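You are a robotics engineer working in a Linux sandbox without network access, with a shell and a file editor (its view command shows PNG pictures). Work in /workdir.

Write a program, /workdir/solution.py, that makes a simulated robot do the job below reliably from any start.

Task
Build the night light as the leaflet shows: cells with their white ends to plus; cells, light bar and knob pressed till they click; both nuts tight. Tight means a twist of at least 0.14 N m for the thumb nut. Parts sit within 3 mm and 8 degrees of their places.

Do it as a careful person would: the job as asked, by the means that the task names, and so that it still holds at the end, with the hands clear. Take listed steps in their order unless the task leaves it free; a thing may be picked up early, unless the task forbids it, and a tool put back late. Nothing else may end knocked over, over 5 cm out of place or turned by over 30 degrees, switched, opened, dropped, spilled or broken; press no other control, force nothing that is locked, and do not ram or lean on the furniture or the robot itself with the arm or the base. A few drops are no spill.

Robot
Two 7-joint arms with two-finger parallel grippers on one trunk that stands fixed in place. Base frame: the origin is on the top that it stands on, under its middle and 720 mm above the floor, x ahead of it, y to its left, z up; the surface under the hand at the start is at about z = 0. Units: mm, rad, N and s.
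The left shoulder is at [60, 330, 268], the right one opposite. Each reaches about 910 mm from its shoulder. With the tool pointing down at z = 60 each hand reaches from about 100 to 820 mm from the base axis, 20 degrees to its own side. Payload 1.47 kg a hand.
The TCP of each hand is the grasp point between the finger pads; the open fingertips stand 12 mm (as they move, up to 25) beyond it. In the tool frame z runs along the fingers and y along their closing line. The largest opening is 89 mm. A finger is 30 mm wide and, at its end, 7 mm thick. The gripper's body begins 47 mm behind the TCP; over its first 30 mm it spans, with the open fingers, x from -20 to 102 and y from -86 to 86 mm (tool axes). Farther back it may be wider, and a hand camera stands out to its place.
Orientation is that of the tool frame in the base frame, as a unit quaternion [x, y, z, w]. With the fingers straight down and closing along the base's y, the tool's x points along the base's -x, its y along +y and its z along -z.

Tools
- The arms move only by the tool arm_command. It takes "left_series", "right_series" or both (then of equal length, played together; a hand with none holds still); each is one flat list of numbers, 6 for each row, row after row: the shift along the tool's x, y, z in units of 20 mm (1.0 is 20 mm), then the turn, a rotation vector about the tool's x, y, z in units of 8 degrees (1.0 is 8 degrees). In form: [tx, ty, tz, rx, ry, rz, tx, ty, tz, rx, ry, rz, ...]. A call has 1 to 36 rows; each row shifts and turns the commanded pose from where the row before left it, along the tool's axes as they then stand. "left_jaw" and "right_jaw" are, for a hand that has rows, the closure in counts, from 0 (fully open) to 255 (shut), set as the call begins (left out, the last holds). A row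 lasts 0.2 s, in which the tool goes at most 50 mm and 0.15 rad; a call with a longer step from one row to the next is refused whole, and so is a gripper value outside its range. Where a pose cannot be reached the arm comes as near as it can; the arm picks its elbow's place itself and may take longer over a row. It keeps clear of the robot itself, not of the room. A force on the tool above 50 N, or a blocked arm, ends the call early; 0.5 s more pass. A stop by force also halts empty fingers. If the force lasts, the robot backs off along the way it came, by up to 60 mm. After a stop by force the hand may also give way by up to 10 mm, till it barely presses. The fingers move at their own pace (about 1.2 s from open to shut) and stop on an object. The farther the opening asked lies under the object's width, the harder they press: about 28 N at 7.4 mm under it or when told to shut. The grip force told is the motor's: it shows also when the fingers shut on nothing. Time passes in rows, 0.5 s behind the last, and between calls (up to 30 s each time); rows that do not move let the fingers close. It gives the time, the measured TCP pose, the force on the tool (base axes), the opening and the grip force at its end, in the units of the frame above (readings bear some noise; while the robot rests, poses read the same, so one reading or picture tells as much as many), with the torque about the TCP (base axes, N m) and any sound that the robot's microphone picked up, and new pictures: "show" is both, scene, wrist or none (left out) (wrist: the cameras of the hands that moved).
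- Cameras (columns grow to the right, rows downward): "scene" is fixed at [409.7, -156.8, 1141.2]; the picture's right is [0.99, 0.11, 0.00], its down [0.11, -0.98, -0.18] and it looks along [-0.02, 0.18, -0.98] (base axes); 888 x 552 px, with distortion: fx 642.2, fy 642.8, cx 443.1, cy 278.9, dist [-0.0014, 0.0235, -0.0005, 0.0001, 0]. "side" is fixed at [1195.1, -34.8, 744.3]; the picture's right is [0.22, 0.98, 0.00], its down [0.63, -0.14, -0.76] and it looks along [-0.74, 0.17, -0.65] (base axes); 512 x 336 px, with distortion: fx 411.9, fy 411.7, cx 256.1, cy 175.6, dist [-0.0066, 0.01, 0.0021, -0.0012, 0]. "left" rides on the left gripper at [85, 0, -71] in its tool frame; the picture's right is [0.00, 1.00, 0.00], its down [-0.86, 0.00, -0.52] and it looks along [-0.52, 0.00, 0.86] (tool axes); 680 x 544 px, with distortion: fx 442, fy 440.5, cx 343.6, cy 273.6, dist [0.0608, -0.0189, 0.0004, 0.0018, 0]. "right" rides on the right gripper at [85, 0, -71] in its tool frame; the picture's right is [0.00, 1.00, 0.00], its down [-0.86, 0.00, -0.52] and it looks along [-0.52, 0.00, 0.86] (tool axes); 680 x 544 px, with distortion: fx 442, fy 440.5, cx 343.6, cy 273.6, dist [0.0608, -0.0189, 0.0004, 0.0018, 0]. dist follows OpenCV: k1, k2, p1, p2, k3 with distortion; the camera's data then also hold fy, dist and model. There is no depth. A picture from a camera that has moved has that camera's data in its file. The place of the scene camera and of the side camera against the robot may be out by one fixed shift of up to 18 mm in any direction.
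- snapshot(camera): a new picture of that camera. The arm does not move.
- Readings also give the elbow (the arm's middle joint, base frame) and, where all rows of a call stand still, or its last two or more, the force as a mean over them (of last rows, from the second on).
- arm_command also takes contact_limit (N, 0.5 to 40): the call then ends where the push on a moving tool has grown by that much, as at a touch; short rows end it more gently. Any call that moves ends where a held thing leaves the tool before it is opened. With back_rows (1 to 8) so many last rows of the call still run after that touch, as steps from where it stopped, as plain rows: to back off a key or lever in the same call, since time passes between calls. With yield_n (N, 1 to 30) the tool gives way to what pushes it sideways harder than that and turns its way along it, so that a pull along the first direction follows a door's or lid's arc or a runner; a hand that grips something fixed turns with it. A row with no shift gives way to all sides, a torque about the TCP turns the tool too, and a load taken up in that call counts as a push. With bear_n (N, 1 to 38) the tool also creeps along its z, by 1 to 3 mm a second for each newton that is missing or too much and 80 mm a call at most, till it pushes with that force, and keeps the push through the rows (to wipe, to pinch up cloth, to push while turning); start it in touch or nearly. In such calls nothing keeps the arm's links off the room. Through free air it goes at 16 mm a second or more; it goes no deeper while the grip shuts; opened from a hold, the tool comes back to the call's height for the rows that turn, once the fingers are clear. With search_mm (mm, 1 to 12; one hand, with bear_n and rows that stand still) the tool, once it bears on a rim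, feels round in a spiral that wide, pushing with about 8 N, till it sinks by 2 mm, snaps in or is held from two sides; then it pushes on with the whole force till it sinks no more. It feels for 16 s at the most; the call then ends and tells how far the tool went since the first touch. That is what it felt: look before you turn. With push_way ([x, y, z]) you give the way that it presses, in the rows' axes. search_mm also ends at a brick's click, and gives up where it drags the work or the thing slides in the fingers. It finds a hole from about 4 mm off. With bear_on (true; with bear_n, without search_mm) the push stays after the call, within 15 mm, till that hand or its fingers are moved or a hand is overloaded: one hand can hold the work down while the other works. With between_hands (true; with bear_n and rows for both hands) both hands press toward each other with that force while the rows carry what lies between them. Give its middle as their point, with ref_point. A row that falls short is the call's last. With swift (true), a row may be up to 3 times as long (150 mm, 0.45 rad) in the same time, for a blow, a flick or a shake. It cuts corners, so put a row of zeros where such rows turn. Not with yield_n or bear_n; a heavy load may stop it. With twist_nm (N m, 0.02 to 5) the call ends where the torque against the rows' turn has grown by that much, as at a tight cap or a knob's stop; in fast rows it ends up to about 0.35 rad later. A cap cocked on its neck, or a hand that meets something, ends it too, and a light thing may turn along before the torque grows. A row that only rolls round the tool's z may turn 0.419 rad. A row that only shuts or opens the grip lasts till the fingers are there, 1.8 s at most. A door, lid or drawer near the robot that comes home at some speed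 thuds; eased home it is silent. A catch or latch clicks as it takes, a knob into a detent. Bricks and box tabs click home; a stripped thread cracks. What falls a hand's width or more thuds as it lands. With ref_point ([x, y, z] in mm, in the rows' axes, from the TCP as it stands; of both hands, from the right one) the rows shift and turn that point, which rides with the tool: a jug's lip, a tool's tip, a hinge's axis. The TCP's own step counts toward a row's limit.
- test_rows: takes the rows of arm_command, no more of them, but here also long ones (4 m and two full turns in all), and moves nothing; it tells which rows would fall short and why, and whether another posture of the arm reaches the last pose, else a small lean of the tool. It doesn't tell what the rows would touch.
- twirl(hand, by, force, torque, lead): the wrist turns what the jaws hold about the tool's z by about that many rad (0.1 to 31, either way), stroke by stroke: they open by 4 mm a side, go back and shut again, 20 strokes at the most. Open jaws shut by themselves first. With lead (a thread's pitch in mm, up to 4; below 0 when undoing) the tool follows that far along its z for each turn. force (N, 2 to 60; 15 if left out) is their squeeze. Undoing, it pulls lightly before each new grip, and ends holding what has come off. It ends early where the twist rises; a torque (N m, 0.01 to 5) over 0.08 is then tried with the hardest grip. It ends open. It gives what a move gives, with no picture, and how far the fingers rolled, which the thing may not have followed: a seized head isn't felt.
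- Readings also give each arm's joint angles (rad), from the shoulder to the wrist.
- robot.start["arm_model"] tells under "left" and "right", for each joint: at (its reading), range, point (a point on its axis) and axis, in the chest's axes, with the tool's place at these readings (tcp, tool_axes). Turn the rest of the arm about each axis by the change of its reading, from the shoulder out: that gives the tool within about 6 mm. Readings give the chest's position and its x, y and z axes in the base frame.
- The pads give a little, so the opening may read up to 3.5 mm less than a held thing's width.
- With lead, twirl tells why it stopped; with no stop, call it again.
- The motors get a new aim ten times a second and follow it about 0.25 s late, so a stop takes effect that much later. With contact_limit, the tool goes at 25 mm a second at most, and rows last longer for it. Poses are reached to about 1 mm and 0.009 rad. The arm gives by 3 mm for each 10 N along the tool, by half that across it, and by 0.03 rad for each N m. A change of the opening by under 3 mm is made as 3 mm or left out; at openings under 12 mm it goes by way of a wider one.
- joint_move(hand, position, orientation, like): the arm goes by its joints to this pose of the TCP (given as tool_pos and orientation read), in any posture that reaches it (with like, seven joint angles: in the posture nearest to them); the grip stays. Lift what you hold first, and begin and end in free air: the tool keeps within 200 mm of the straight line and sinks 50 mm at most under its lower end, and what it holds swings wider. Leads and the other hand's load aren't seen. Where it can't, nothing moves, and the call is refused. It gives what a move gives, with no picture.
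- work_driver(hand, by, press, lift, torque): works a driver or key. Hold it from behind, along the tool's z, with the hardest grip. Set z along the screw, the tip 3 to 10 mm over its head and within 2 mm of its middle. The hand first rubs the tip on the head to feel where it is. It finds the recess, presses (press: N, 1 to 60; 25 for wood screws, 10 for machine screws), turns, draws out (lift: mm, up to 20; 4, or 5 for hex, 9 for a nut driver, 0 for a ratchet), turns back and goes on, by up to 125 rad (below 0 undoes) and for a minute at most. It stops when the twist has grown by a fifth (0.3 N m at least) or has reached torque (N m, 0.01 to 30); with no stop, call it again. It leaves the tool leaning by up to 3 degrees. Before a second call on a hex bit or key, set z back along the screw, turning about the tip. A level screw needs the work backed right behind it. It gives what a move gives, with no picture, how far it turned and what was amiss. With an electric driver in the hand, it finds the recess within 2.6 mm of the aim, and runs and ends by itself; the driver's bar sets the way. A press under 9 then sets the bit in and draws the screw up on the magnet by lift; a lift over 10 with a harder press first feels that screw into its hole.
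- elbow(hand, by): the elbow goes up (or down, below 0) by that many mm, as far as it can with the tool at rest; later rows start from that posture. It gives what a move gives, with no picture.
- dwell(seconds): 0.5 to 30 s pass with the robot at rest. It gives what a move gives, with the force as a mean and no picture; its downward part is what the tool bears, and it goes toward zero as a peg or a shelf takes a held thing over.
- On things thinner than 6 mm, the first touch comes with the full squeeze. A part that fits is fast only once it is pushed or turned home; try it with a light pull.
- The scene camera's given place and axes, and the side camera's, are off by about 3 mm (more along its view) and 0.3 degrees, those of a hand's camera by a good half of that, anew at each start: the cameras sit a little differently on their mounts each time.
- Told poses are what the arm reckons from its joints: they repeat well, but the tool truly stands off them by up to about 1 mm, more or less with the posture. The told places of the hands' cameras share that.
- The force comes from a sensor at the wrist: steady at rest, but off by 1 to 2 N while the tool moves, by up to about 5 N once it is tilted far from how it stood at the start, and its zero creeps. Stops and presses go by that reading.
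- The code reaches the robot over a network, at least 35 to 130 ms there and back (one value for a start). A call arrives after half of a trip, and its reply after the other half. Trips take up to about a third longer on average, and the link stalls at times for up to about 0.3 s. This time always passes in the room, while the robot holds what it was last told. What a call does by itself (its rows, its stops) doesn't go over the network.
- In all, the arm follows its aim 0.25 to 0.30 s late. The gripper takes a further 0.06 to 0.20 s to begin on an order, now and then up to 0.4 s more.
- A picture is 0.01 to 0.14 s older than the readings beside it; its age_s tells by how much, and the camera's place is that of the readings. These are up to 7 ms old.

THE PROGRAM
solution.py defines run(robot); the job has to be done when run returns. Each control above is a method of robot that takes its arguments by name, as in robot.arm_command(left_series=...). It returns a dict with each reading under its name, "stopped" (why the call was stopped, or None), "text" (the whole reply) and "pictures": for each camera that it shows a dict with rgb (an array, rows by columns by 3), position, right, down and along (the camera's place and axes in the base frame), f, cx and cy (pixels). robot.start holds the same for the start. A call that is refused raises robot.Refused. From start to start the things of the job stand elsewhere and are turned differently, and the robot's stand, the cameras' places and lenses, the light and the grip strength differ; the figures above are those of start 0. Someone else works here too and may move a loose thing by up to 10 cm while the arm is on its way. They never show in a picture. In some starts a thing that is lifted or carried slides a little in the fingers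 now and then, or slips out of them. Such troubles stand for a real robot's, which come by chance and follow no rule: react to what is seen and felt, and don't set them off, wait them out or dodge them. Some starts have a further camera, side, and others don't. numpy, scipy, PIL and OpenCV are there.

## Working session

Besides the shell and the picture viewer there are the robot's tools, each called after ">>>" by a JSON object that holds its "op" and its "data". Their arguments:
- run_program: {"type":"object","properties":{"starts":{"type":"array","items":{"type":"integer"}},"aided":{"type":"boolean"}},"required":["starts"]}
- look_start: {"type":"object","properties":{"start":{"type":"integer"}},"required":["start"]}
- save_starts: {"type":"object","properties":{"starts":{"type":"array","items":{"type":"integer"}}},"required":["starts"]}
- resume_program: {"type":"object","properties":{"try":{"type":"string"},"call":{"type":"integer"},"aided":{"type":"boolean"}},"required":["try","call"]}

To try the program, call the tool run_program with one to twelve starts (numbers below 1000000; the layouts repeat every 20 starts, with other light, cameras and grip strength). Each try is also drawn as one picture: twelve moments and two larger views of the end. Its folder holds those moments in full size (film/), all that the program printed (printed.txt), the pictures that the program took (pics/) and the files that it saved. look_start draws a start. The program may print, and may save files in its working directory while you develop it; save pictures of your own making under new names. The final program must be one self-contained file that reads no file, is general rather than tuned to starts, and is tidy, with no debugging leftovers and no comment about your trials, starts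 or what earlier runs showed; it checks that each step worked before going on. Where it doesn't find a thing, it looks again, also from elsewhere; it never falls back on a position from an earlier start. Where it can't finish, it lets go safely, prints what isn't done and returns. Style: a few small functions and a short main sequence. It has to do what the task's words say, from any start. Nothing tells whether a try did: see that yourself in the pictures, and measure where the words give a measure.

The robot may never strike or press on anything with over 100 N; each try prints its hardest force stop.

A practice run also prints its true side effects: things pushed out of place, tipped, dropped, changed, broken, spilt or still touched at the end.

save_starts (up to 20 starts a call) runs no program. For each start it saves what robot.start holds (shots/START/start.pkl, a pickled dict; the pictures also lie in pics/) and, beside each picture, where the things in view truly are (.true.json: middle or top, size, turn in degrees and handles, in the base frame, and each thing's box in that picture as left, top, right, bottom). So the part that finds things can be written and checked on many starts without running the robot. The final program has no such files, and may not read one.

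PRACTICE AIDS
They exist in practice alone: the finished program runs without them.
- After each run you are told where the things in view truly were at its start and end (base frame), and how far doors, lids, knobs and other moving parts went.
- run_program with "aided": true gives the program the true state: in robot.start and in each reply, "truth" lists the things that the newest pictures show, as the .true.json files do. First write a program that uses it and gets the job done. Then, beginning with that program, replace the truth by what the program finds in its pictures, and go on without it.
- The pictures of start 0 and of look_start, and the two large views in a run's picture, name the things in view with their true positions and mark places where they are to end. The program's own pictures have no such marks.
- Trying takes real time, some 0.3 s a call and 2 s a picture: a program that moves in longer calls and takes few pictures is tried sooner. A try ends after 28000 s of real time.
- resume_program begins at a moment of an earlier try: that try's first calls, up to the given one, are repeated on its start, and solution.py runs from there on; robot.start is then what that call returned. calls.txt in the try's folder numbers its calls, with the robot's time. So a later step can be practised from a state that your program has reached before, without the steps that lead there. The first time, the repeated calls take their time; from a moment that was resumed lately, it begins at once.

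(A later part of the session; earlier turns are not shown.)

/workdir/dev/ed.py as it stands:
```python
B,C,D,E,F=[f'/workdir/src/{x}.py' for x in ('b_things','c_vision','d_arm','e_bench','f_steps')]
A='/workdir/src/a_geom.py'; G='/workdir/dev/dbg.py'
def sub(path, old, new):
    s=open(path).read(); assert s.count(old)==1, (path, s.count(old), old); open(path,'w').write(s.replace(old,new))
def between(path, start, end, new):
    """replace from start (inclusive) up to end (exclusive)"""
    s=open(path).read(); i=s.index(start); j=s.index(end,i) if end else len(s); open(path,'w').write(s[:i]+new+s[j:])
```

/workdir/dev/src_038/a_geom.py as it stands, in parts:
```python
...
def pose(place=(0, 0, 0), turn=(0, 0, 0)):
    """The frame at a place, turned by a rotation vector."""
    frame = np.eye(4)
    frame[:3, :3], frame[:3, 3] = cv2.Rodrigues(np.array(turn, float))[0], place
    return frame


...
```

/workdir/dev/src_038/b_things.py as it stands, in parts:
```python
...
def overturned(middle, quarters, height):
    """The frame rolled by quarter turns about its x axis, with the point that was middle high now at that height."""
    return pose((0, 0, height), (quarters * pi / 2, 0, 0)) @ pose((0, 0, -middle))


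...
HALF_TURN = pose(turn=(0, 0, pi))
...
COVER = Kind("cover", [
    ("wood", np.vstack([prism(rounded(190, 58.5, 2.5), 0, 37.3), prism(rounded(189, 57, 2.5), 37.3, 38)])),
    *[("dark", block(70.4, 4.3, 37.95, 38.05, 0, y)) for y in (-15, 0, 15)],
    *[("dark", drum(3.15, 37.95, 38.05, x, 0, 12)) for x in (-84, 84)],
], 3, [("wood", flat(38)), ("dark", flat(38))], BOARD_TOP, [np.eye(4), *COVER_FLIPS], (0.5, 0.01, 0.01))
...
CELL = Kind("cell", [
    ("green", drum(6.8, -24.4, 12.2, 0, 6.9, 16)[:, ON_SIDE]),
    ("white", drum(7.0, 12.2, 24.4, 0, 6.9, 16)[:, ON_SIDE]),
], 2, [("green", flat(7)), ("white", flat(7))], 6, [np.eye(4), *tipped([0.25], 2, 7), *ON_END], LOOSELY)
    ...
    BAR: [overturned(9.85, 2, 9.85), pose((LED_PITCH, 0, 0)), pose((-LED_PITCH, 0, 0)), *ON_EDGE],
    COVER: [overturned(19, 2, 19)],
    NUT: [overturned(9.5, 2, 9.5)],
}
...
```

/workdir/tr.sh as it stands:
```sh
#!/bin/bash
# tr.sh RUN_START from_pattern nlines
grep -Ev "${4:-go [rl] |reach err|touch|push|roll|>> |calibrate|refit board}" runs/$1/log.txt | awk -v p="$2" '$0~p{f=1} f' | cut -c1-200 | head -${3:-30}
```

```bash
cd /workdir; g() { ./tr.sh 038_start$1 "$2" 900 "go [rl] |reach err|roll|>> |calibrate|refit board" | sed 's/thumb //' | cut -c1-175 | head -$3; }; echo 122; g 122 "DRILL dropped cell" 30; echo 113; g 113 "^#1[6-9][0-9] " 24
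```

```text
122
#39 95s !!! TROUBLE DRILL dropped cell at [319 -186 95] base [-207 -36 86] 
#45 104s   refit base n2 0.80 [439.1 -14.1 38.1] yaw 45.2 lean 0.0 | d [1.1 -0.1 -0.9] yaw 45 tilt 0
#50 114s   refit light bar n2 0.88 [329.7 -253.9 20.3] yaw -12.2 lean 14.0 | d [0.7 0.1 0.3] yaw -11 tilt 13
#50 114s   refit cell n2 0.59 [334.7 -183.4 17.0] yaw -31.3 lean 2.8 | d [10.7 -6.4 0.0] yaw 149 tilt 130
#50 114s seat? cell inf miss [-112.4 -203.0 -13.1]
#50 114s plan cell direct 1.1 left gap 27 grip [0.0 0.0 28.7] z [0.00 -0.00 -1.00] tool z [0.01 -0.00 -1.00]
#55 124s    touch False l [334.6 -183.4 38.3] gap 27.3 F [-0.2 0.1 -0.6] Mz -0.01
#56 126s picked cell last look 0.59 [334.8 -183.4 17.0] yaw -31.2 lean 0.7 in tool [-0.0 0.0 21.3] gap 14.1 F [-0.4 0.2 -0.3]
#62 135s   held 0.33 in tool [-0.0 0.0 21.3] turn [-0.0 0.0 0.0] [415.7 50.8 73.3] yaw 45.2 lean 0.0 | d [8.7 8.8 0.3] yaw -135 tilt 130
#62 135s   refit base n1 0.63 [438.6 -15.0 37.8] yaw 45.0 lean 0.0 | d [0.6 -1.0 -1.2] yaw 45 tilt 0
#64 137s   held 0.27 in tool [-0.0 0.0 21.3] turn [-0.0 0.0 0.0] [447.0 18.5 56.7] yaw 45.2 lean 0.0 | d [9.0 9.5 -0.3] yaw -135 tilt 130
#64 137s   refit base n2 0.53 [438.1 -14.6 38.6] yaw 45.1 lean 0.0 | d [0.1 -0.6 -0.4] yaw 45 tilt 0
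#66 140s    touch True l [446.5 18.8 64.3] gap 14.1 F [0.0 -0.1 0.8] Mz -0.01
#67 142s    push 4 l [446.1 19.3 64.2] gap 14.1 F [0.4 -0.7 3.2] Mz 0.01
#68 143s    touch True l [445.5 19.4 64.0] gap 14.1 F [0.3 0.1 0.7] Mz 0.0
#69 144s    push 4 l [445.3 19.6 63.9] gap 14.1 F [1.3 -0.7 3.0] Mz 0.03
#70 145s    touch True l [444.9 19.7 64.1] gap 14.1 F [0.8 -0.5 0.8] Mz 0.01
#71 146s    push 4 l [444.9 19.8 64.1] gap 14.1 F [0.0 0.2 2.9] Mz -0.02
#74 150s   held 0.34 in tool [-0.0 0.0 21.3] turn [-0.0 0.0 0.0] [414.1 50.3 73.7] yaw 45.2 lean 0.2 | d [9.1 9.3 -0.3] yaw -135 tilt 130
#74 150s   refit base n1 0.64 [438.8 -14.9 37.8] yaw 45.0 lean 0.0 | d [0.8 -0.9 -1.2] yaw 45 tilt 0
#76 152s   held 0.25 in tool [-0.0 0.0 21.3] turn [-0.0 0.0 0.0] [446.5 19.1 56.4] yaw 45.2 lean 0.2 | d [9.5 9.1 0.4] yaw -135 tilt 130
#76 152s   refit base n2 0.54 [438.2 -14.5 38.6] yaw 45.1 lean 0.0 | d [0.2 -0.5 -0.4] yaw 45 tilt 0
#78 155s    touch True l [447.2 18.4 64.2] gap 14.1 F [0.1 0.4 0.6] Mz 0.0
#79 156s    push 4 l [446.7 18.8 64.1] gap 14.1 F [0.4 0.3 3.7] Mz 0.01
#80 157s    touch True l [446.3 18.8 64.0] gap 14.1 F [0.3 0.2 0.9] Mz 0.0
#81 158s    push 4 l [446.4 19.2 63.9] gap 14.1 F [-0.4 0.3 3.9] Mz -0.01
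#82 159s    touch True l [446.3 19.8 64.0] gap 14.1 F [-0.3 0.6 0.9] Mz -0.01
#83 160s    push 4 l [446.0 20.3 63.9] gap 14.1 F [0.6 0.2 3.4] Mz 0.0
#86 164s   held 0.32 in tool [-0.0 0.0 21.3] turn [-0.0 0.0 0.0] [414.3 50.8 73.6] yaw 45.2 lean 0.2 | d [9.3 8.8 -0.4] yaw -135 tilt 130
#86 164s   refit base n1 0.64 [438.6 -15.0 37.8] yaw 45.0 lean 0.0 | d [0.6 -1.0 -1.2] yaw 45 tilt 0
113
#160 307s   refit light bar n2 0.67 [505.7 -128.7 12.8] yaw 85.4 lean 4.1 | d [-0.3 0.3 0.8] yaw 85 tilt 4
#160 307s   refit cell n2 0.00 [330.3 -65.2 7.1] yaw 55.0 lean 0.9 | d [35.3 -40.2 -9.9] yaw 52 tilt 59
#160 307s   refit base n2 0.79 [437.3 -13.0 38.5] yaw 45.0 lean 0.0 | d [-0.7 0.0 -0.5] yaw 45 tilt 0
#166 317s   refit base n2 0.80 [437.6 -13.1 38.6] yaw 45.0 lean 0.0 | d [-0.4 -0.1 -0.4] yaw 45 tilt 0
#166 317s   refit cell n2 0.63 [287.5 -34.3 17.0] yaw 51.5 lean 164.2 | d [-7.5 -9.3 -0.0] yaw 52 tilt 59
#166 317s seat? cell inf miss [-116.5 -13.1 -13.6]
#166 317s plan cell direct 0.6 left gap 27 grip [0.0 0.0 28.7] z [0.00 -0.00 -1.00] tool z [0.00 0.00 -1.00]
#174 331s    touch False l [286.8 -35.2 39.1] gap 26.6 F [0.0 0.0 0.1] Mz 0.0
#175 332s picked cell last look 0.52 [287.2 -34.4 17.0] yaw -128.5 lean 0.3 in tool [-0.7 -0.0 21.9] gap 14.0 F [0.0 -0.1 0.2]
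#181 343s   held 0.36 in tool [-0.3 -0.0 21.9] turn [-0.0 -0.5 -0.0] [372.7 10.6 74.0] yaw 44.8 lean 0.3 | d [8.7 9.6 -0.0] yaw -135 tilt 58
#181 343s   refit base n1 0.65 [437.5 -13.0 38.2] yaw 44.9 lean 0.0 | d [-0.5 0.0 -0.8] yaw 45 tilt 0
#183 345s   held 0.28 in tool [-0.3 -0.0 21.9] turn [-0.0 -0.5 -0.0] [403.9 -20.9 57.4] yaw 44.8 lean 0.1 | d [8.9 9.1 0.4] yaw -135 tilt 58
#183 345s   refit base n2 0.71 [437.4 -12.8 38.3] yaw 45.0 lean 0.0 | d [-0.6 0.2 -0.7] yaw 45 tilt 0
#185 348s    touch True l [404.5 -21.3 69.3] gap 14.0 F [0.1 0.2 0.7] Mz 0.0
#186 349s    push 4 l [404.0 -20.8 68.8] gap 14.0 F [-0.1 -0.3 3.7] Mz 0.01
#187 350s    touch True l [403.8 -20.6 68.6] gap 14.0 F [0.1 0.3 0.5] Mz -0.01
#188 351s    push 4 l [404.0 -19.9 68.9] gap 14.0 F [0.9 -0.3 3.0] Mz 0.04
#189 352s    touch True l [403.8 -19.8 68.8] gap 14.0 F [0.2 0.1 0.6] Mz 0.0
#190 354s    push 4 l [403.0 -19.1 68.7] gap 14.0 F [0.6 0.1 3.5] Mz 0.01
#193 358s   held 0.36 in tool [-0.3 -0.0 21.7] turn [-0.0 -0.7 -0.0] [371.7 10.8 74.3] yaw 45.1 lean 0.5 | d [8.7 8.8 0.3] yaw -135 tilt 58
#193 358s   refit base n1 0.65 [437.5 -13.1 38.3] yaw 44.9 lean 0.0 | d [-0.5 -0.1 -0.7] yaw 45 tilt 0
#195 360s   held 0.30 in tool [-0.3 -0.0 21.7] turn [-0.0 -0.7 -0.0] [403.5 -20.6 57.6] yaw 45.1 lean 0.2 | d [8.5 9.4 0.6] yaw -135 tilt 58
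#195 360s   refit base n2 0.71 [437.4 -13.0 38.3] yaw 45.0 lean 0.0 | d [-0.6 0.0 -0.7] yaw 45 tilt 0
#197 362s    touch True l [404.9 -21.8 68.7] gap 14.0 F [-0.1 0.1 0.8] Mz 0.0
```

```bash
cd /workdir; PYTHONPATH=dev python - <<'EOF'
from ed import *
sub(B,'''    COVER: [overturned(19, 2, 19)],
''','''    CELL: [pose((-12.2, 0, 0)) @ HALF_TURN],
    COVER: [overturned(19, 2, 19)],
''')
EOF
n() { ./tr.sh 038_start$1 "$2" 2000 "go [rl] |reach err|roll|>> |calibrate|refit (board|base|cell|knob|light)|push|seat\?|direct inf|search|n2 " | sed 's/thumb //; s/ ([0-9]* cpu)//' | awk '{k=$3 $4 $5; if (k!=p) print; p=k}' | cut -c1-150 | head -$3; }; echo 126; n 126 "DRILL dropped thumb" 34; echo 116; n 116 "^#888" 8
```

```text
126
#568 1083s !!! TROUBLE DRILL dropped nut at [489 45 133] base [-50 30 124] 
#581 1104s   refit nut n4 0.71 [492.2 79.9 65.4] yaw 175.0 lean 179.2 | d [0.2 -0.1 0.4] yaw -107 tilt 180
#581 1104s plan nut detour 32.3 left gap 35 grip [4.9 -0.0 -12.7] z [0.14 0.00 0.99] tool z [-0.12 0.05 -0.99]
#589 1131s    touch False l [487.2 81.6 85.5] gap 34.8 F [-0.1 0.0 0.4] Mz -0.01
#590 1133s picked nut last look 0.64 [491.7 79.8 65.4] yaw 159.0 lean 179.2 in tool [7.5 0.0 19.2] gap 22.0 F [-0.2 0.0 0.5]
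#599 1148s    touch True l [407.3 -16.8 38.1] gap 22.0 F [-0.1 -0.3 0.6] Mz 0.01
#601 1151s released
#613 1175s   refit nut n4 0.70 [438.0 -30.6 17.2] yaw 149.8 lean 179.0 | d [0.0 0.4 0.2] yaw -91 tilt 180
#613 1175s plan nut detour 35.9 left gap 35 grip [-6.7 -0.0 -12.2] z [-0.06 0.00 1.00] tool z [-0.03 0.02 -1.00]
#620 1200s    touch False l [432.6 -27.3 36.0] gap 34.8 F [0.0 -0.4 0.3] Mz -0.01
#621 1202s picked nut last look 0.69 [438.3 -30.5 17.2] yaw 148.7 lean 179.0 in tool [-7.3 0.0 18.5] gap 22.0 F [-0.1 -0.4 0.2]
#628 1213s    touch True l [424.5 -32.5 39.9] gap 22.0 F [-0.3 0.2 1.0] Mz -0.14
#630 1217s released
#640 1235s   refit nut n4 0.66 [427.1 -12.1 17.1] yaw -106.1 lean 180.0 | d [0.1 -0.1 0.1] yaw -162 tilt 180
#640 1235s plan nut detour inf 
#645 1267s    touch False l [426.8 -12.5 39.4] gap 35.6 F [0.1 0.1 0.2] Mz 0.0
#646 1268s picked nut last look 0.64 [426.7 -12.1 17.1] yaw 22.4 lean 180.0 in tool [-0.4 0.0 22.5] gap 21.6 F [-0.1 -0.2 0.4]
#654 1282s    touch True l [417.6 -8.6 38.1] gap 21.6 F [0.1 0.3 0.9] Mz 0.03
#656 1285s released
#668 1309s   refit nut n4 0.65 [429.6 -35.1 16.9] yaw -25.9 lean 177.5 | d [-0.4 -0.1 -0.1] yaw 165 tilt 180
#668 1309s plan nut detour inf 
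#673 1342s    touch False l [429.5 -35.0 40.0] gap 36.0 F [0.1 -0.1 0.3] Mz 0.0
#674 1343s picked nut last look 0.63 [429.3 -34.8 16.9] yaw -22.2 lean 177.5 in tool [-0.4 0.0 23.1] gap 21.6 F [0.1 -0.1 0.3]
#686 1361s    touch True l [410.2 -15.4 38.0] gap 21.6 F [-0.5 -0.1 0.5] Mz -0.01
#688 1365s released
#700 1389s   refit nut n4 0.67 [433.2 -29.2 16.9] yaw -55.7 lean 178.2 | d [0.2 -0.2 -0.1] yaw -180 tilt 180
#700 1389s plan nut detour 35.8 left gap 35 grip [-6.7 -0.0 -12.2] z [-0.06 0.00 1.00] tool z [0.02 -0.02 -1.00]
#705 1414s    touch False l [437.2 -35.3 35.8] gap 34.8 F [0.1 -0.1 -0.3] Mz 0.01
#706 1416s picked nut last look 0.59 [433.1 -29.0 16.9] yaw -55.5 lean 178.2 in tool [-7.9 0.0 18.8] gap 22.0 F [0.0 -0.4 -0.1]
#714 1430s    touch True l [420.1 -16.1 40.1] gap 22.0 F [-0.1 0.1 1.0] Mz 0.09
#716 1433s released
#728 1457s   refit nut n4 0.65 [428.9 -32.7 17.2] yaw -34.5 lean 180.0 | d [-0.1 0.3 0.2] yaw 172 tilt 180
#728 1457s plan nut detour 35.5 left gap 35 grip [-6.7 -0.0 -12.2] z [-0.06 0.00 1.00] tool z [0.05 -0.04 -1.00]
#733 1484s    touch False l [434.2 -37.1 36.3] gap 35.2 F [0.1 -0.1 -0.1] Mz 0.01
116
#888 1639s !!! TROUBLE the nut slipped out of the fingers 
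#909 1676s   refit nut n4 0.74 [420.9 52.4 16.8] yaw 120.3 lean 179.9 | d [-0.1 0.4 -0.2] yaw 137 tilt 180
#909 1676s plan nut detour inf 
#912 1711s !!! TROUBLE the nut is not where it was 
#926 1738s   refit nut n4 0.75 [421.3 52.3 16.4] yaw 83.7 lean 179.9 | d [0.3 0.3 -0.6] yaw 137 tilt 180
#926 1738s plan nut detour inf 
#929 1775s !!! TROUBLE the nut is not where it was 
#945 1802s   refit nut n4 0.72 [421.0 52.4 16.7] yaw -89.6 lean 180.0 | d [0.0 0.4 -0.3] yaw 137 tilt 180
```

```bash
cd /workdir; ls; wc -l src/*; cat mk.sh; cat src/a_geom.py src/b_things.py
```

```text
dev
fk.sh
lg.sh
mk.sh
mont.py
pics
pr.sh
res.sh
runs
shots
solution.py
src
start0
sumr.sh
tr.sh
truth.py
v
  104 src/a_geom.py
  238 src/b_things.py
  330 src/c_vision.py
  173 src/d_arm.py
  264 src/e_bench.py
  531 src/f_steps.py
 1640 total
#!/bin/bash
cd /workdir
if [ "$1" = final ]; then cat src/*.py > solution.py; else cat src/*.py dev/dbg.py $1 > solution.py; fi
python -m pyflakes solution.py 2>/dev/null; python -c "import ast;ast.parse(open('solution.py').read())"; wc -l solution.py
python dev/smoke.py 2>&1 | tail -3
"""Builds the night light kit: cells, light bar, cover, thumb nuts, knob and the three panels.

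Every thing is a set of coloured convex solids. The hand cameras find it by its colours and fit its edges; grasps and
paths are chosen clear of all solids; each part is measured again in the fingers before it is put in its place.
Frames are 4x4 matrices in the robot's base frame; units are mm, rad and N.
"""
from collections import namedtuple
from functools import lru_cache
from itertools import product
from operator import itemgetter

import cv2
import numpy as np
from numpy import pi
from numpy.linalg import inv, norm
from scipy.ndimage import binary_dilation, distance_transform_edt
from scipy.spatial import ConvexHull
from scipy.spatial.distance import cdist
from scipy.spatial.transform import Rotation


# ---------------------------------------------------------------------------------------------------------- geometry

first, second = itemgetter(0), itemgetter(1)


def pose(place=(0, 0, 0), turn=(0, 0, 0)):
    """The frame at a place, turned by a rotation vector."""
    frame = np.eye(4)
    frame[:3, :3], frame[:3, 3] = cv2.Rodrigues(np.array(turn, float))[0], place
    return frame


def turn_of(frame):
    return Rotation.from_matrix(frame[:3, :3]).as_rotvec()


def angle_between(one, other):
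    return norm(turn_of(inv(one) @ other))


def apply(frame, points):
    return np.asarray(points, float) @ frame[:3, :3].T + frame[:3, 3]


def moved(frame, shift=(0, 0, 0), turn=(0, 0, 0)):
    """The frame shifted, and turned about its own origin, in the base's axes."""
    return pose(frame[:3, 3] + shift, turn) @ pose(-frame[:3, 3]) @ frame


def raised(frame, height):
    return moved(frame, (0, 0, height))


def downward(place, yaw, tilt=0.0):
    """A tool frame with the fingers down and the camera on the side that yaw points to; tilt raises the camera."""
    return pose(place, (0, 0, yaw)) @ pose(turn=(pi, 0, 0)) @ pose(turn=(0, tilt, 0))


def yaw_of(frame):
    """The heading of the frame's x axis, for an upright frame and for a downward one."""
    return np.arctan2(-frame[0, 1] * np.sign(frame[2, 2]), frame[1, 1] * np.sign(frame[2, 2]))


def lean_of(frame):
    """The angle between the frame's z axis and straight up."""
    return np.arccos(np.clip(frame[2, 2], -1, 1))


def levelled(frame, middle, axis):
    """The frame turned about its x or z axis (0 or 2) through the middle, till y is level and the third axis is up."""
    turns = [pose(middle, np.eye(3)[axis] * angle) @ pose(-middle) for angle in np.arange(0, 2 * pi, 0.02)]
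    return frame @ max(turns, key=lambda turn: (frame @ turn)[2, 2 - axis])


def grid(*axes):
    return np.stack(np.meshgrid(*axes, indexing="ij"), -1).reshape(-1, len(axes))


def prism(outline, low, high):
    return np.array([(x, y, z) for x, y in outline for z in (low, high)], float)


def block(length, width, low, high, x=0, y=0):
    return prism(grid((-0.5, 0.5), (-0.5, 0.5)) * (length, width) + (x, y), low, high)


def circle(radius, x=0, y=0, sides=20):
    angles = np.arange(sides) * 2 * pi / sides
    return np.column_stack([x + radius * np.cos(angles), y + radius * np.sin(angles)])


def drum(radius, low, high, x=0, y=0, sides=20):
    return prism(circle(radius, x, y, sides), low, high)


def rounded(length, width, radius):
    corners = grid((-1, 1), (-1, 1)) * (length / 2 - radius, width / 2 - radius)
    return np.vstack([circle(radius, x, y, 8) for x, y in corners])


def sheet(outline, back=-2, front=2):
    """A flat upright piece whose outline is given in x and z."""
    return prism(outline, back, front)[:, [0, 2, 1]]


# ------------------------------------------------------------------------------------------------------------ things

class Kind:
    """A shape made of convex solids, each with the shade that it shows (None where its outline is of no use).

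    It is searched for by its slices (shades and planes) at about the height level. rests are the frames in which it may
    lie, seen from an upright one on the same spot; play tells how far its height, roll and pitch may differ from those.
    """

    def __init__(self, name, solids, step, slices=(), level=0, rests=(np.eye(4),), play=(0.5, 1e-4, 1e-4), least=1):
        self.name, self.solids, self.step, self.least = name, solids, step, least
        self.slices, self.level, self.rests, self.play = slices, level, rests, play
        hulls = [ConvexHull(corners) for _, corners in solids]
        faces = [np.unique(hull.equations.round(5), axis=0) for hull in hulls]
        self.planes = np.array([np.resize(planes, (max(map(len, faces)), 4)) for planes in faces])
        self.shades = np.array([str(shade) for shade, _ in solids])
        self.corners = [hull.points[hull.vertices] for hull in hulls]
        edges = [self.edge_points(hull) for hull in hulls]
        self.points, self.along, self.face_a, self.face_b = np.vstack(edges).transpose(1, 0, 2)
        self.point_shades = np.repeat(self.shades, [len(points) for points in edges])
        self.surface = np.vstack([self.points, *self.corners])
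        self.middle, self.half = (self.surface.max(0) + self.surface.min(0)) / 2, np.ptp(self.surface, axis=0) / 2
        self.radius = norm(self.surface - self.middle, axis=1).max()

    def edge_points(self, hull):
        """Points along a solid's edges, each with its edge's direction and the normals of the faces that meet there."""
        rows = []
        for face, side in product(range(len(hull.simplices)), range(3)):
            other = hull.neighbors[face, side]
            normals = hull.equations[[face, other], :3]
            start, end = hull.points[np.delete(hull.simplices[face], side)]
            length = norm(end - start)
            if face < other and normals[0] @ normals[1] < 0.9999 and length > 0.5:
                count = max(self.least, round(length / self.step))
                rows += [(start + (end - start) * (n + 0.5) / count, (end - start) / length, *normals)
                         for n in range(count)]
        return np.array(rows)

    def outside(self, points):
        """How far each point lies outside each solid (below 0 inside)."""
        return (np.tensordot(points, self.planes[..., :3], (1, 2)) + self.planes[..., 3]).max(-1)

    def crossed(self, eye, points, grown, which=slice(None)):
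        """Whether the line from the eye to each point passes through one of the solids."""
        planes = self.planes[which]
        height = planes[..., :3] @ eye + planes[..., 3] - grown
        rate = np.tensordot(points - eye, planes[..., :3], (1, 2)) + 1e-9
        share = -height / rate
        enters, leaves = np.where(rate < 0, share, 0).max(-1), np.where(rate > 0, share, 1).min(-1)
        return ((enters > 0) & (enters < np.minimum(leaves, 1))).any(-1)


class Thing:
    """A kind at a frame."""

    def __init__(self, kind, frame=np.eye(4)):
        self.kind, self.frame = kind, frame

    @property
    def middle(self):
        return apply(self.frame, self.kind.middle)

    @property
    def surface(self):
        return apply(self.frame, self.kind.surface)

    def local(self, points):
        return (points - self.frame[:3, 3]) @ self.frame[:3, :3]

    def room_to(self, other, limit):
        """How far it is from another thing, up to the limit (below 0 where they overlap)."""
        if norm(self.middle - other.middle) < self.kind.radius + other.kind.radius + limit:
            for one, two in ((self, other), (other, self)):
                points = two.local(one.surface)
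                near = (abs(points - two.kind.middle) < two.kind.half + limit).all(1)
                limit = two.kind.outside(points[near]).min(initial=limit)
        return limit


def tipped(angles, headings, height):
    """Frames leant by the angles toward so many headings, about a point at that height."""
    return [pose((0, 0, height + 3), (-y, x, 0)) @ pose((0, 0, -height))
            for angle in angles for x, y in circle(angle, sides=headings)]


def overturned(middle, quarters, height):
    """The frame rolled by quarter turns about its x axis, with the point that was middle high now at that height."""
    return pose((0, 0, height), (quarters * pi / 2, 0, 0)) @ pose((0, 0, -middle))


def flat(height):
    return pose((0, 0, height))


def panel(name, shade, pieces):
    solids = [(shade, sheet(piece)) for piece in [grid((-TAB / 2, TAB / 2), (0, SLOT_DEPTH)), *pieces]]
    face = pose((0, 0, 40), (pi / 2, 0, 0))
    return Kind(name, solids, 3, [(shade, face)], BOARD_TOP, play=(0.5, 0.02, 0.002), least=4)


def peak(x, half, foot, top):
    return [(x - half, foot), (x + half, foot), (x, top)]


HALF_TURN = pose(turn=(0, 0, pi))
BOTH_WAYS = [np.eye(4), HALF_TURN]
ON_SIDE = [2, 0, 1]
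KNOB_FLIP, NUT_FLIP, BAR_FLIP = overturned(16.3, 2, 0), overturned(14, 2, 0), overturned(13, 2, 0)
COVER_FLIPS = [overturned(19, quarters, height) for quarters, height in ((1, 29.3), (2, 19), (3, 29.3))]
ON_END = [pose((0, 0, 24.4), (0, angle, 0)) @ flat(-6.9) for angle in (pi / 2, -pi / 2)]
BAR_RESTS = [lean @ flip for flip in (np.eye(4), BAR_FLIP) for lean in (np.eye(4), *tipped([0.3], 4, 10))]
ON_EDGE = [pose((0, y, 0)) @ overturned(9.85, quarters, 9.85) for y in (-11, 11) for quarters in (0.7, 1.3, 2.7, 3.3)]
LOOSELY = (8, 0.3, 0.3)
BOARD_TOP = 10
TAB, SLOT_DEPTH, LED_PITCH = 70, 8, 12
STANDS = [pose((205, y, 22 - SLOT_DEPTH)) for y in (-90, -5, 80)]

BOARD = Kind("board", [
    ("grey", block(600, 320, 0, BOARD_TOP)),
    ("white", block(130, 18, 10, 10.05, 0, -145)),
    *[("wood", block(7, 22, 10, 27, x, -20)) for x in (-262, -228, -180, -146)],
    *[("wood", block(8, 40, 10, 20, x, -100)) for x in (-250, -160)],
    *[(None, drum(4, 10, 22, x, 50, 8)) for x in (-245, -180)],
    *[("wood", apply(stand, block(60, 5, -4, SLOT_DEPTH, 0, side))) for stand in STANDS for side in (-4.8, 4.8)],
], 8, [("grey", flat(10))], 0, BOTH_WAYS)

LEAFLET = Kind("leaflet", [
    ("grey", prism([(-96, 0), (96, 0), (55, 267), (53, 267)], -210, 210)[:, ON_SIDE]),
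], 10, [("grey", pose((0, -21.5, 133.5), (np.arctan2(267, 149), 0, 0)))])

PLATE = [
    ("wood", prism(rounded(190, 94, 4), 0, 10)),
    *[(None, drum(2.5, 10, 58, x, 18, 8)) for x in (-84, 84)],
    ("white", drum(6.8, 10, 14, 0, -30)),
    (None, drum(3, 13, 22, 0, -30, 8)),
]

BASE = Kind("base", [
    *PLATE,
    ("dark", block(116, 12.9, 10, 13, 0, 18)),
    *[("dark", block(12.4, 16, 10, 30, x, 18)) for x in (-64, 64)],
    (None, block(6, 12, 10, 28, 0, 18)),
    *[(None, block(6, 20, 10, 22, x, 18)) for x in (-46.5, -12.5, 12.5, 46.5)],
    *[("white", block(8.9, 2.05, 10.1, 10.2, x, 1)) for x in (-46.5, -12.5, 12.5, 46.5)],
    *[("white", block(2.05, 8.9, 10.1, 10.2, x, 1)) for x in (-12.5, 46.5)],
], 3, [("wood", flat(10)), ("dark", flat(14))], BOARD_TOP, BOTH_WAYS, least=5)

COVER = Kind("cover", [
    ("wood", np.vstack([prism(rounded(190, 58.5, 2.5), 0, 37.3), prism(rounded(189, 57, 2.5), 37.3, 38)])),
    *[("dark", block(70.4, 4.3, 37.95, 38.05, 0, y)) for y in (-15, 0, 15)],
    *[("dark", drum(3.15, 37.95, 38.05, x, 0, 12)) for x in (-84, 84)],
], 3, [("wood", flat(38)), ("dark", flat(38))], BOARD_TOP, [np.eye(4), *COVER_FLIPS], (0.5, 0.01, 0.01))

COVERED_BASE = Kind("base", PLATE + [(shade, corners + (0, 18, 10)) for shade, corners in COVER.solids], 3,
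                    [("wood", flat(10)), ("wood", flat(48)), ("dark", flat(48))], BOARD_TOP, BOTH_WAYS, least=5)

BAR = Kind("light bar", [
    ("white", block(139.7, 35.8, 6.7, 13)),
    *[(None, block(4, 4, 0, 7, x)) for x in (-64, 64)],
    *[("yellow", block(4.4, 4.4, 13, 14.8, x, y)) for x, y in grid(np.arange(-3, 4) * LED_PITCH, (-13, 0, 13))],
], 3, [("white", flat(13))], 10, BAR_RESTS, LOOSELY)
BAR_BACK = Kind("light bar", [("white", block(139.7, 35.8, 6.7, 6.8))], 3)

CELL = Kind("cell", [
    ("green", drum(6.8, -24.4, 12.2, 0, 6.9, 16)[:, ON_SIDE]),
    ("white", drum(7.0, 12.2, 24.4, 0, 6.9, 16)[:, ON_SIDE]),
], 2, [("green", flat(7)), ("white", flat(7))], 6, [np.eye(4), *tipped([0.25], 2, 7), *ON_END], LOOSELY)

KNOB = Kind("knob", [
    ("dark", np.vstack([drum(10.5, 0, 15.3), drum(9.2, 15.3, 16.3)])),
], 2, [("dark", flat(8))], 8, [np.eye(4), *tipped([0.6], 4, 8), *tipped([pi / 2], 8, 8)], (5, 0.25, 0.25))

NUT_BODY = [(None, np.vstack([drum(11, 5.7, 13.3), drum(10, 5, 14)])), (None, drum(7, 0, 5, sides=14))]
NUT_HOLES = [("dark", drum(3.05, z - 0.05, z + 0.05)) for z in (0, 14)]
NUT = Kind("thumb nut", [
    ("yellow", drum(11.3, 13.3, 13.4)), *NUT_BODY, *NUT_HOLES,
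], 2, [("yellow", flat(13.35))], 20, [flat(12), np.eye(4), NUT_FLIP, *tipped([0.9, pi / 2], 8, 7.5)], (3, 0.02, 0.02))
OVERTURNED_NUT = Kind("thumb nut", [("yellow", drum(11.3, 5.6, 5.7)), *NUT_BODY, *NUT_HOLES], 2)
LYING_NUT = Kind("thumb nut", [("yellow", drum(11.2, 5, 14)), ("yellow", drum(7, 0, 5, sides=14))], 2)

PANELS = [
    panel("forest panel", "green", [grid((-50, 50), (8, 26)), *[peak(x, 9.8, 26, top) for x, top in (
        (-36, 48.5), (-14, 55.5), (14, 55.5), (36, 48.5))]]),
    panel("mountain panel", "blue", [grid((-50, 50), (8, 43)), peak(0, 28.5, 43, 82.5), *[
        [(50 * side, 43), (31 * side, 65), (8 * side, 43)] for side in (-1, 1)]]),
    panel("sun panel", "yellow", [np.vstack([grid((-50, 50), (8,)), circle(50, 0, 66, 48)])]),
]
PARTS = [COVER, *PANELS, BAR, NUT, NUT, CELL, CELL, KNOB]
SMALL = [CELL, KNOB, NUT]
LOOK_ALIKES = {  # frames, seen from a thing's own, in which it would look much the same
    BAR: [overturned(9.85, 2, 9.85), pose((LED_PITCH, 0, 0)), pose((-LED_PITCH, 0, 0)), *ON_EDGE],
    CELL: [pose((-12.2, 0, 0)) @ HALF_TURN],
    COVER: [overturned(19, 2, 19)],
    NUT: [overturned(9.5, 2, 9.5)],
}

CLEARINGS = [Kind("clearing", [(None, drum(radius, BOARD_TOP + 5, 40))], 10) for radius in (45, 30, 15)]
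UNSEEN = Kind("unseen", [(None, block(800, 1200, 0, 270, 515))], 20)
TABLE = Kind("table", [(None, block(4000, 4000, -100, 0))], 4000)
STAND = Kind("robot", [
    *[("plain", drum(radius, 0, top, 60, y, 12)) for radius, top in ((66, 10), (52, 170)) for y in (-330, 330)],
    *[("plain", drum(radius, 0, top, sides=12)) for radius, top in ((42, 140), (18, 700))],
], 10)
BERTH = Kind("berth", [
    (None, drum(*size, 60, y, 16)) for size in ((74, 15, 330), (86, 60, 100)) for y in (-330, 330)
], 10)


def tip_reach(gap):
    """How far the fingertips stand beyond the TCP at this opening."""
    return np.sqrt(55 ** 2 - ((gap - 17.5) / 2) ** 2) - 29.7


def mirrored(solids):
    return [(shade, corners * (1, side, 1)) for shade, corners in solids for side in (-1, 1)]


OPEN = 88.9
OPEN_FINGERS = Kind("fingers", mirrored([
    ("dark", sheet(rounded(29.5, 34, 2.9) + (0, -5.5), 44.45, 46.4)),
    ("dark", sheet(rounded(31.2, 44, 2.9) + (0, -9.5), 46.15, 51.55)),
    ("dark", block(15.8, 6, -48, 1.2, 0, 55.25)),
]), 1.5)


@lru_cache(None)
def hand_kind(gap):
    """The gripper and its camera at this opening, in the tool frame."""
    tip, half = tip_reach(gap), gap / 2
    finger = np.vstack([sheet(rounded(31, 39, 3) + (0, tip - 19.3), half, half + 7),
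                        block(16, 14, tip - 11, tip - 11, 0, half + 7),
                        block(20, 20, tip - 62, tip - 55, 0, half + 22)])
    knuckles = block(32, half + 42, -90, tip - 58, 0, half / 2 + 21)
    body = [block(58, 100, -160, -47, 8.5), block(72, 36, -105, -53, 66), block(40, 80, -125, -83, -38),
            drum(50, -260, -160, sides=12)]
    return Kind("hand", mirrored([("dark", finger), (None, knuckles)]) + [(None, corners) for corners in body], 3)
```

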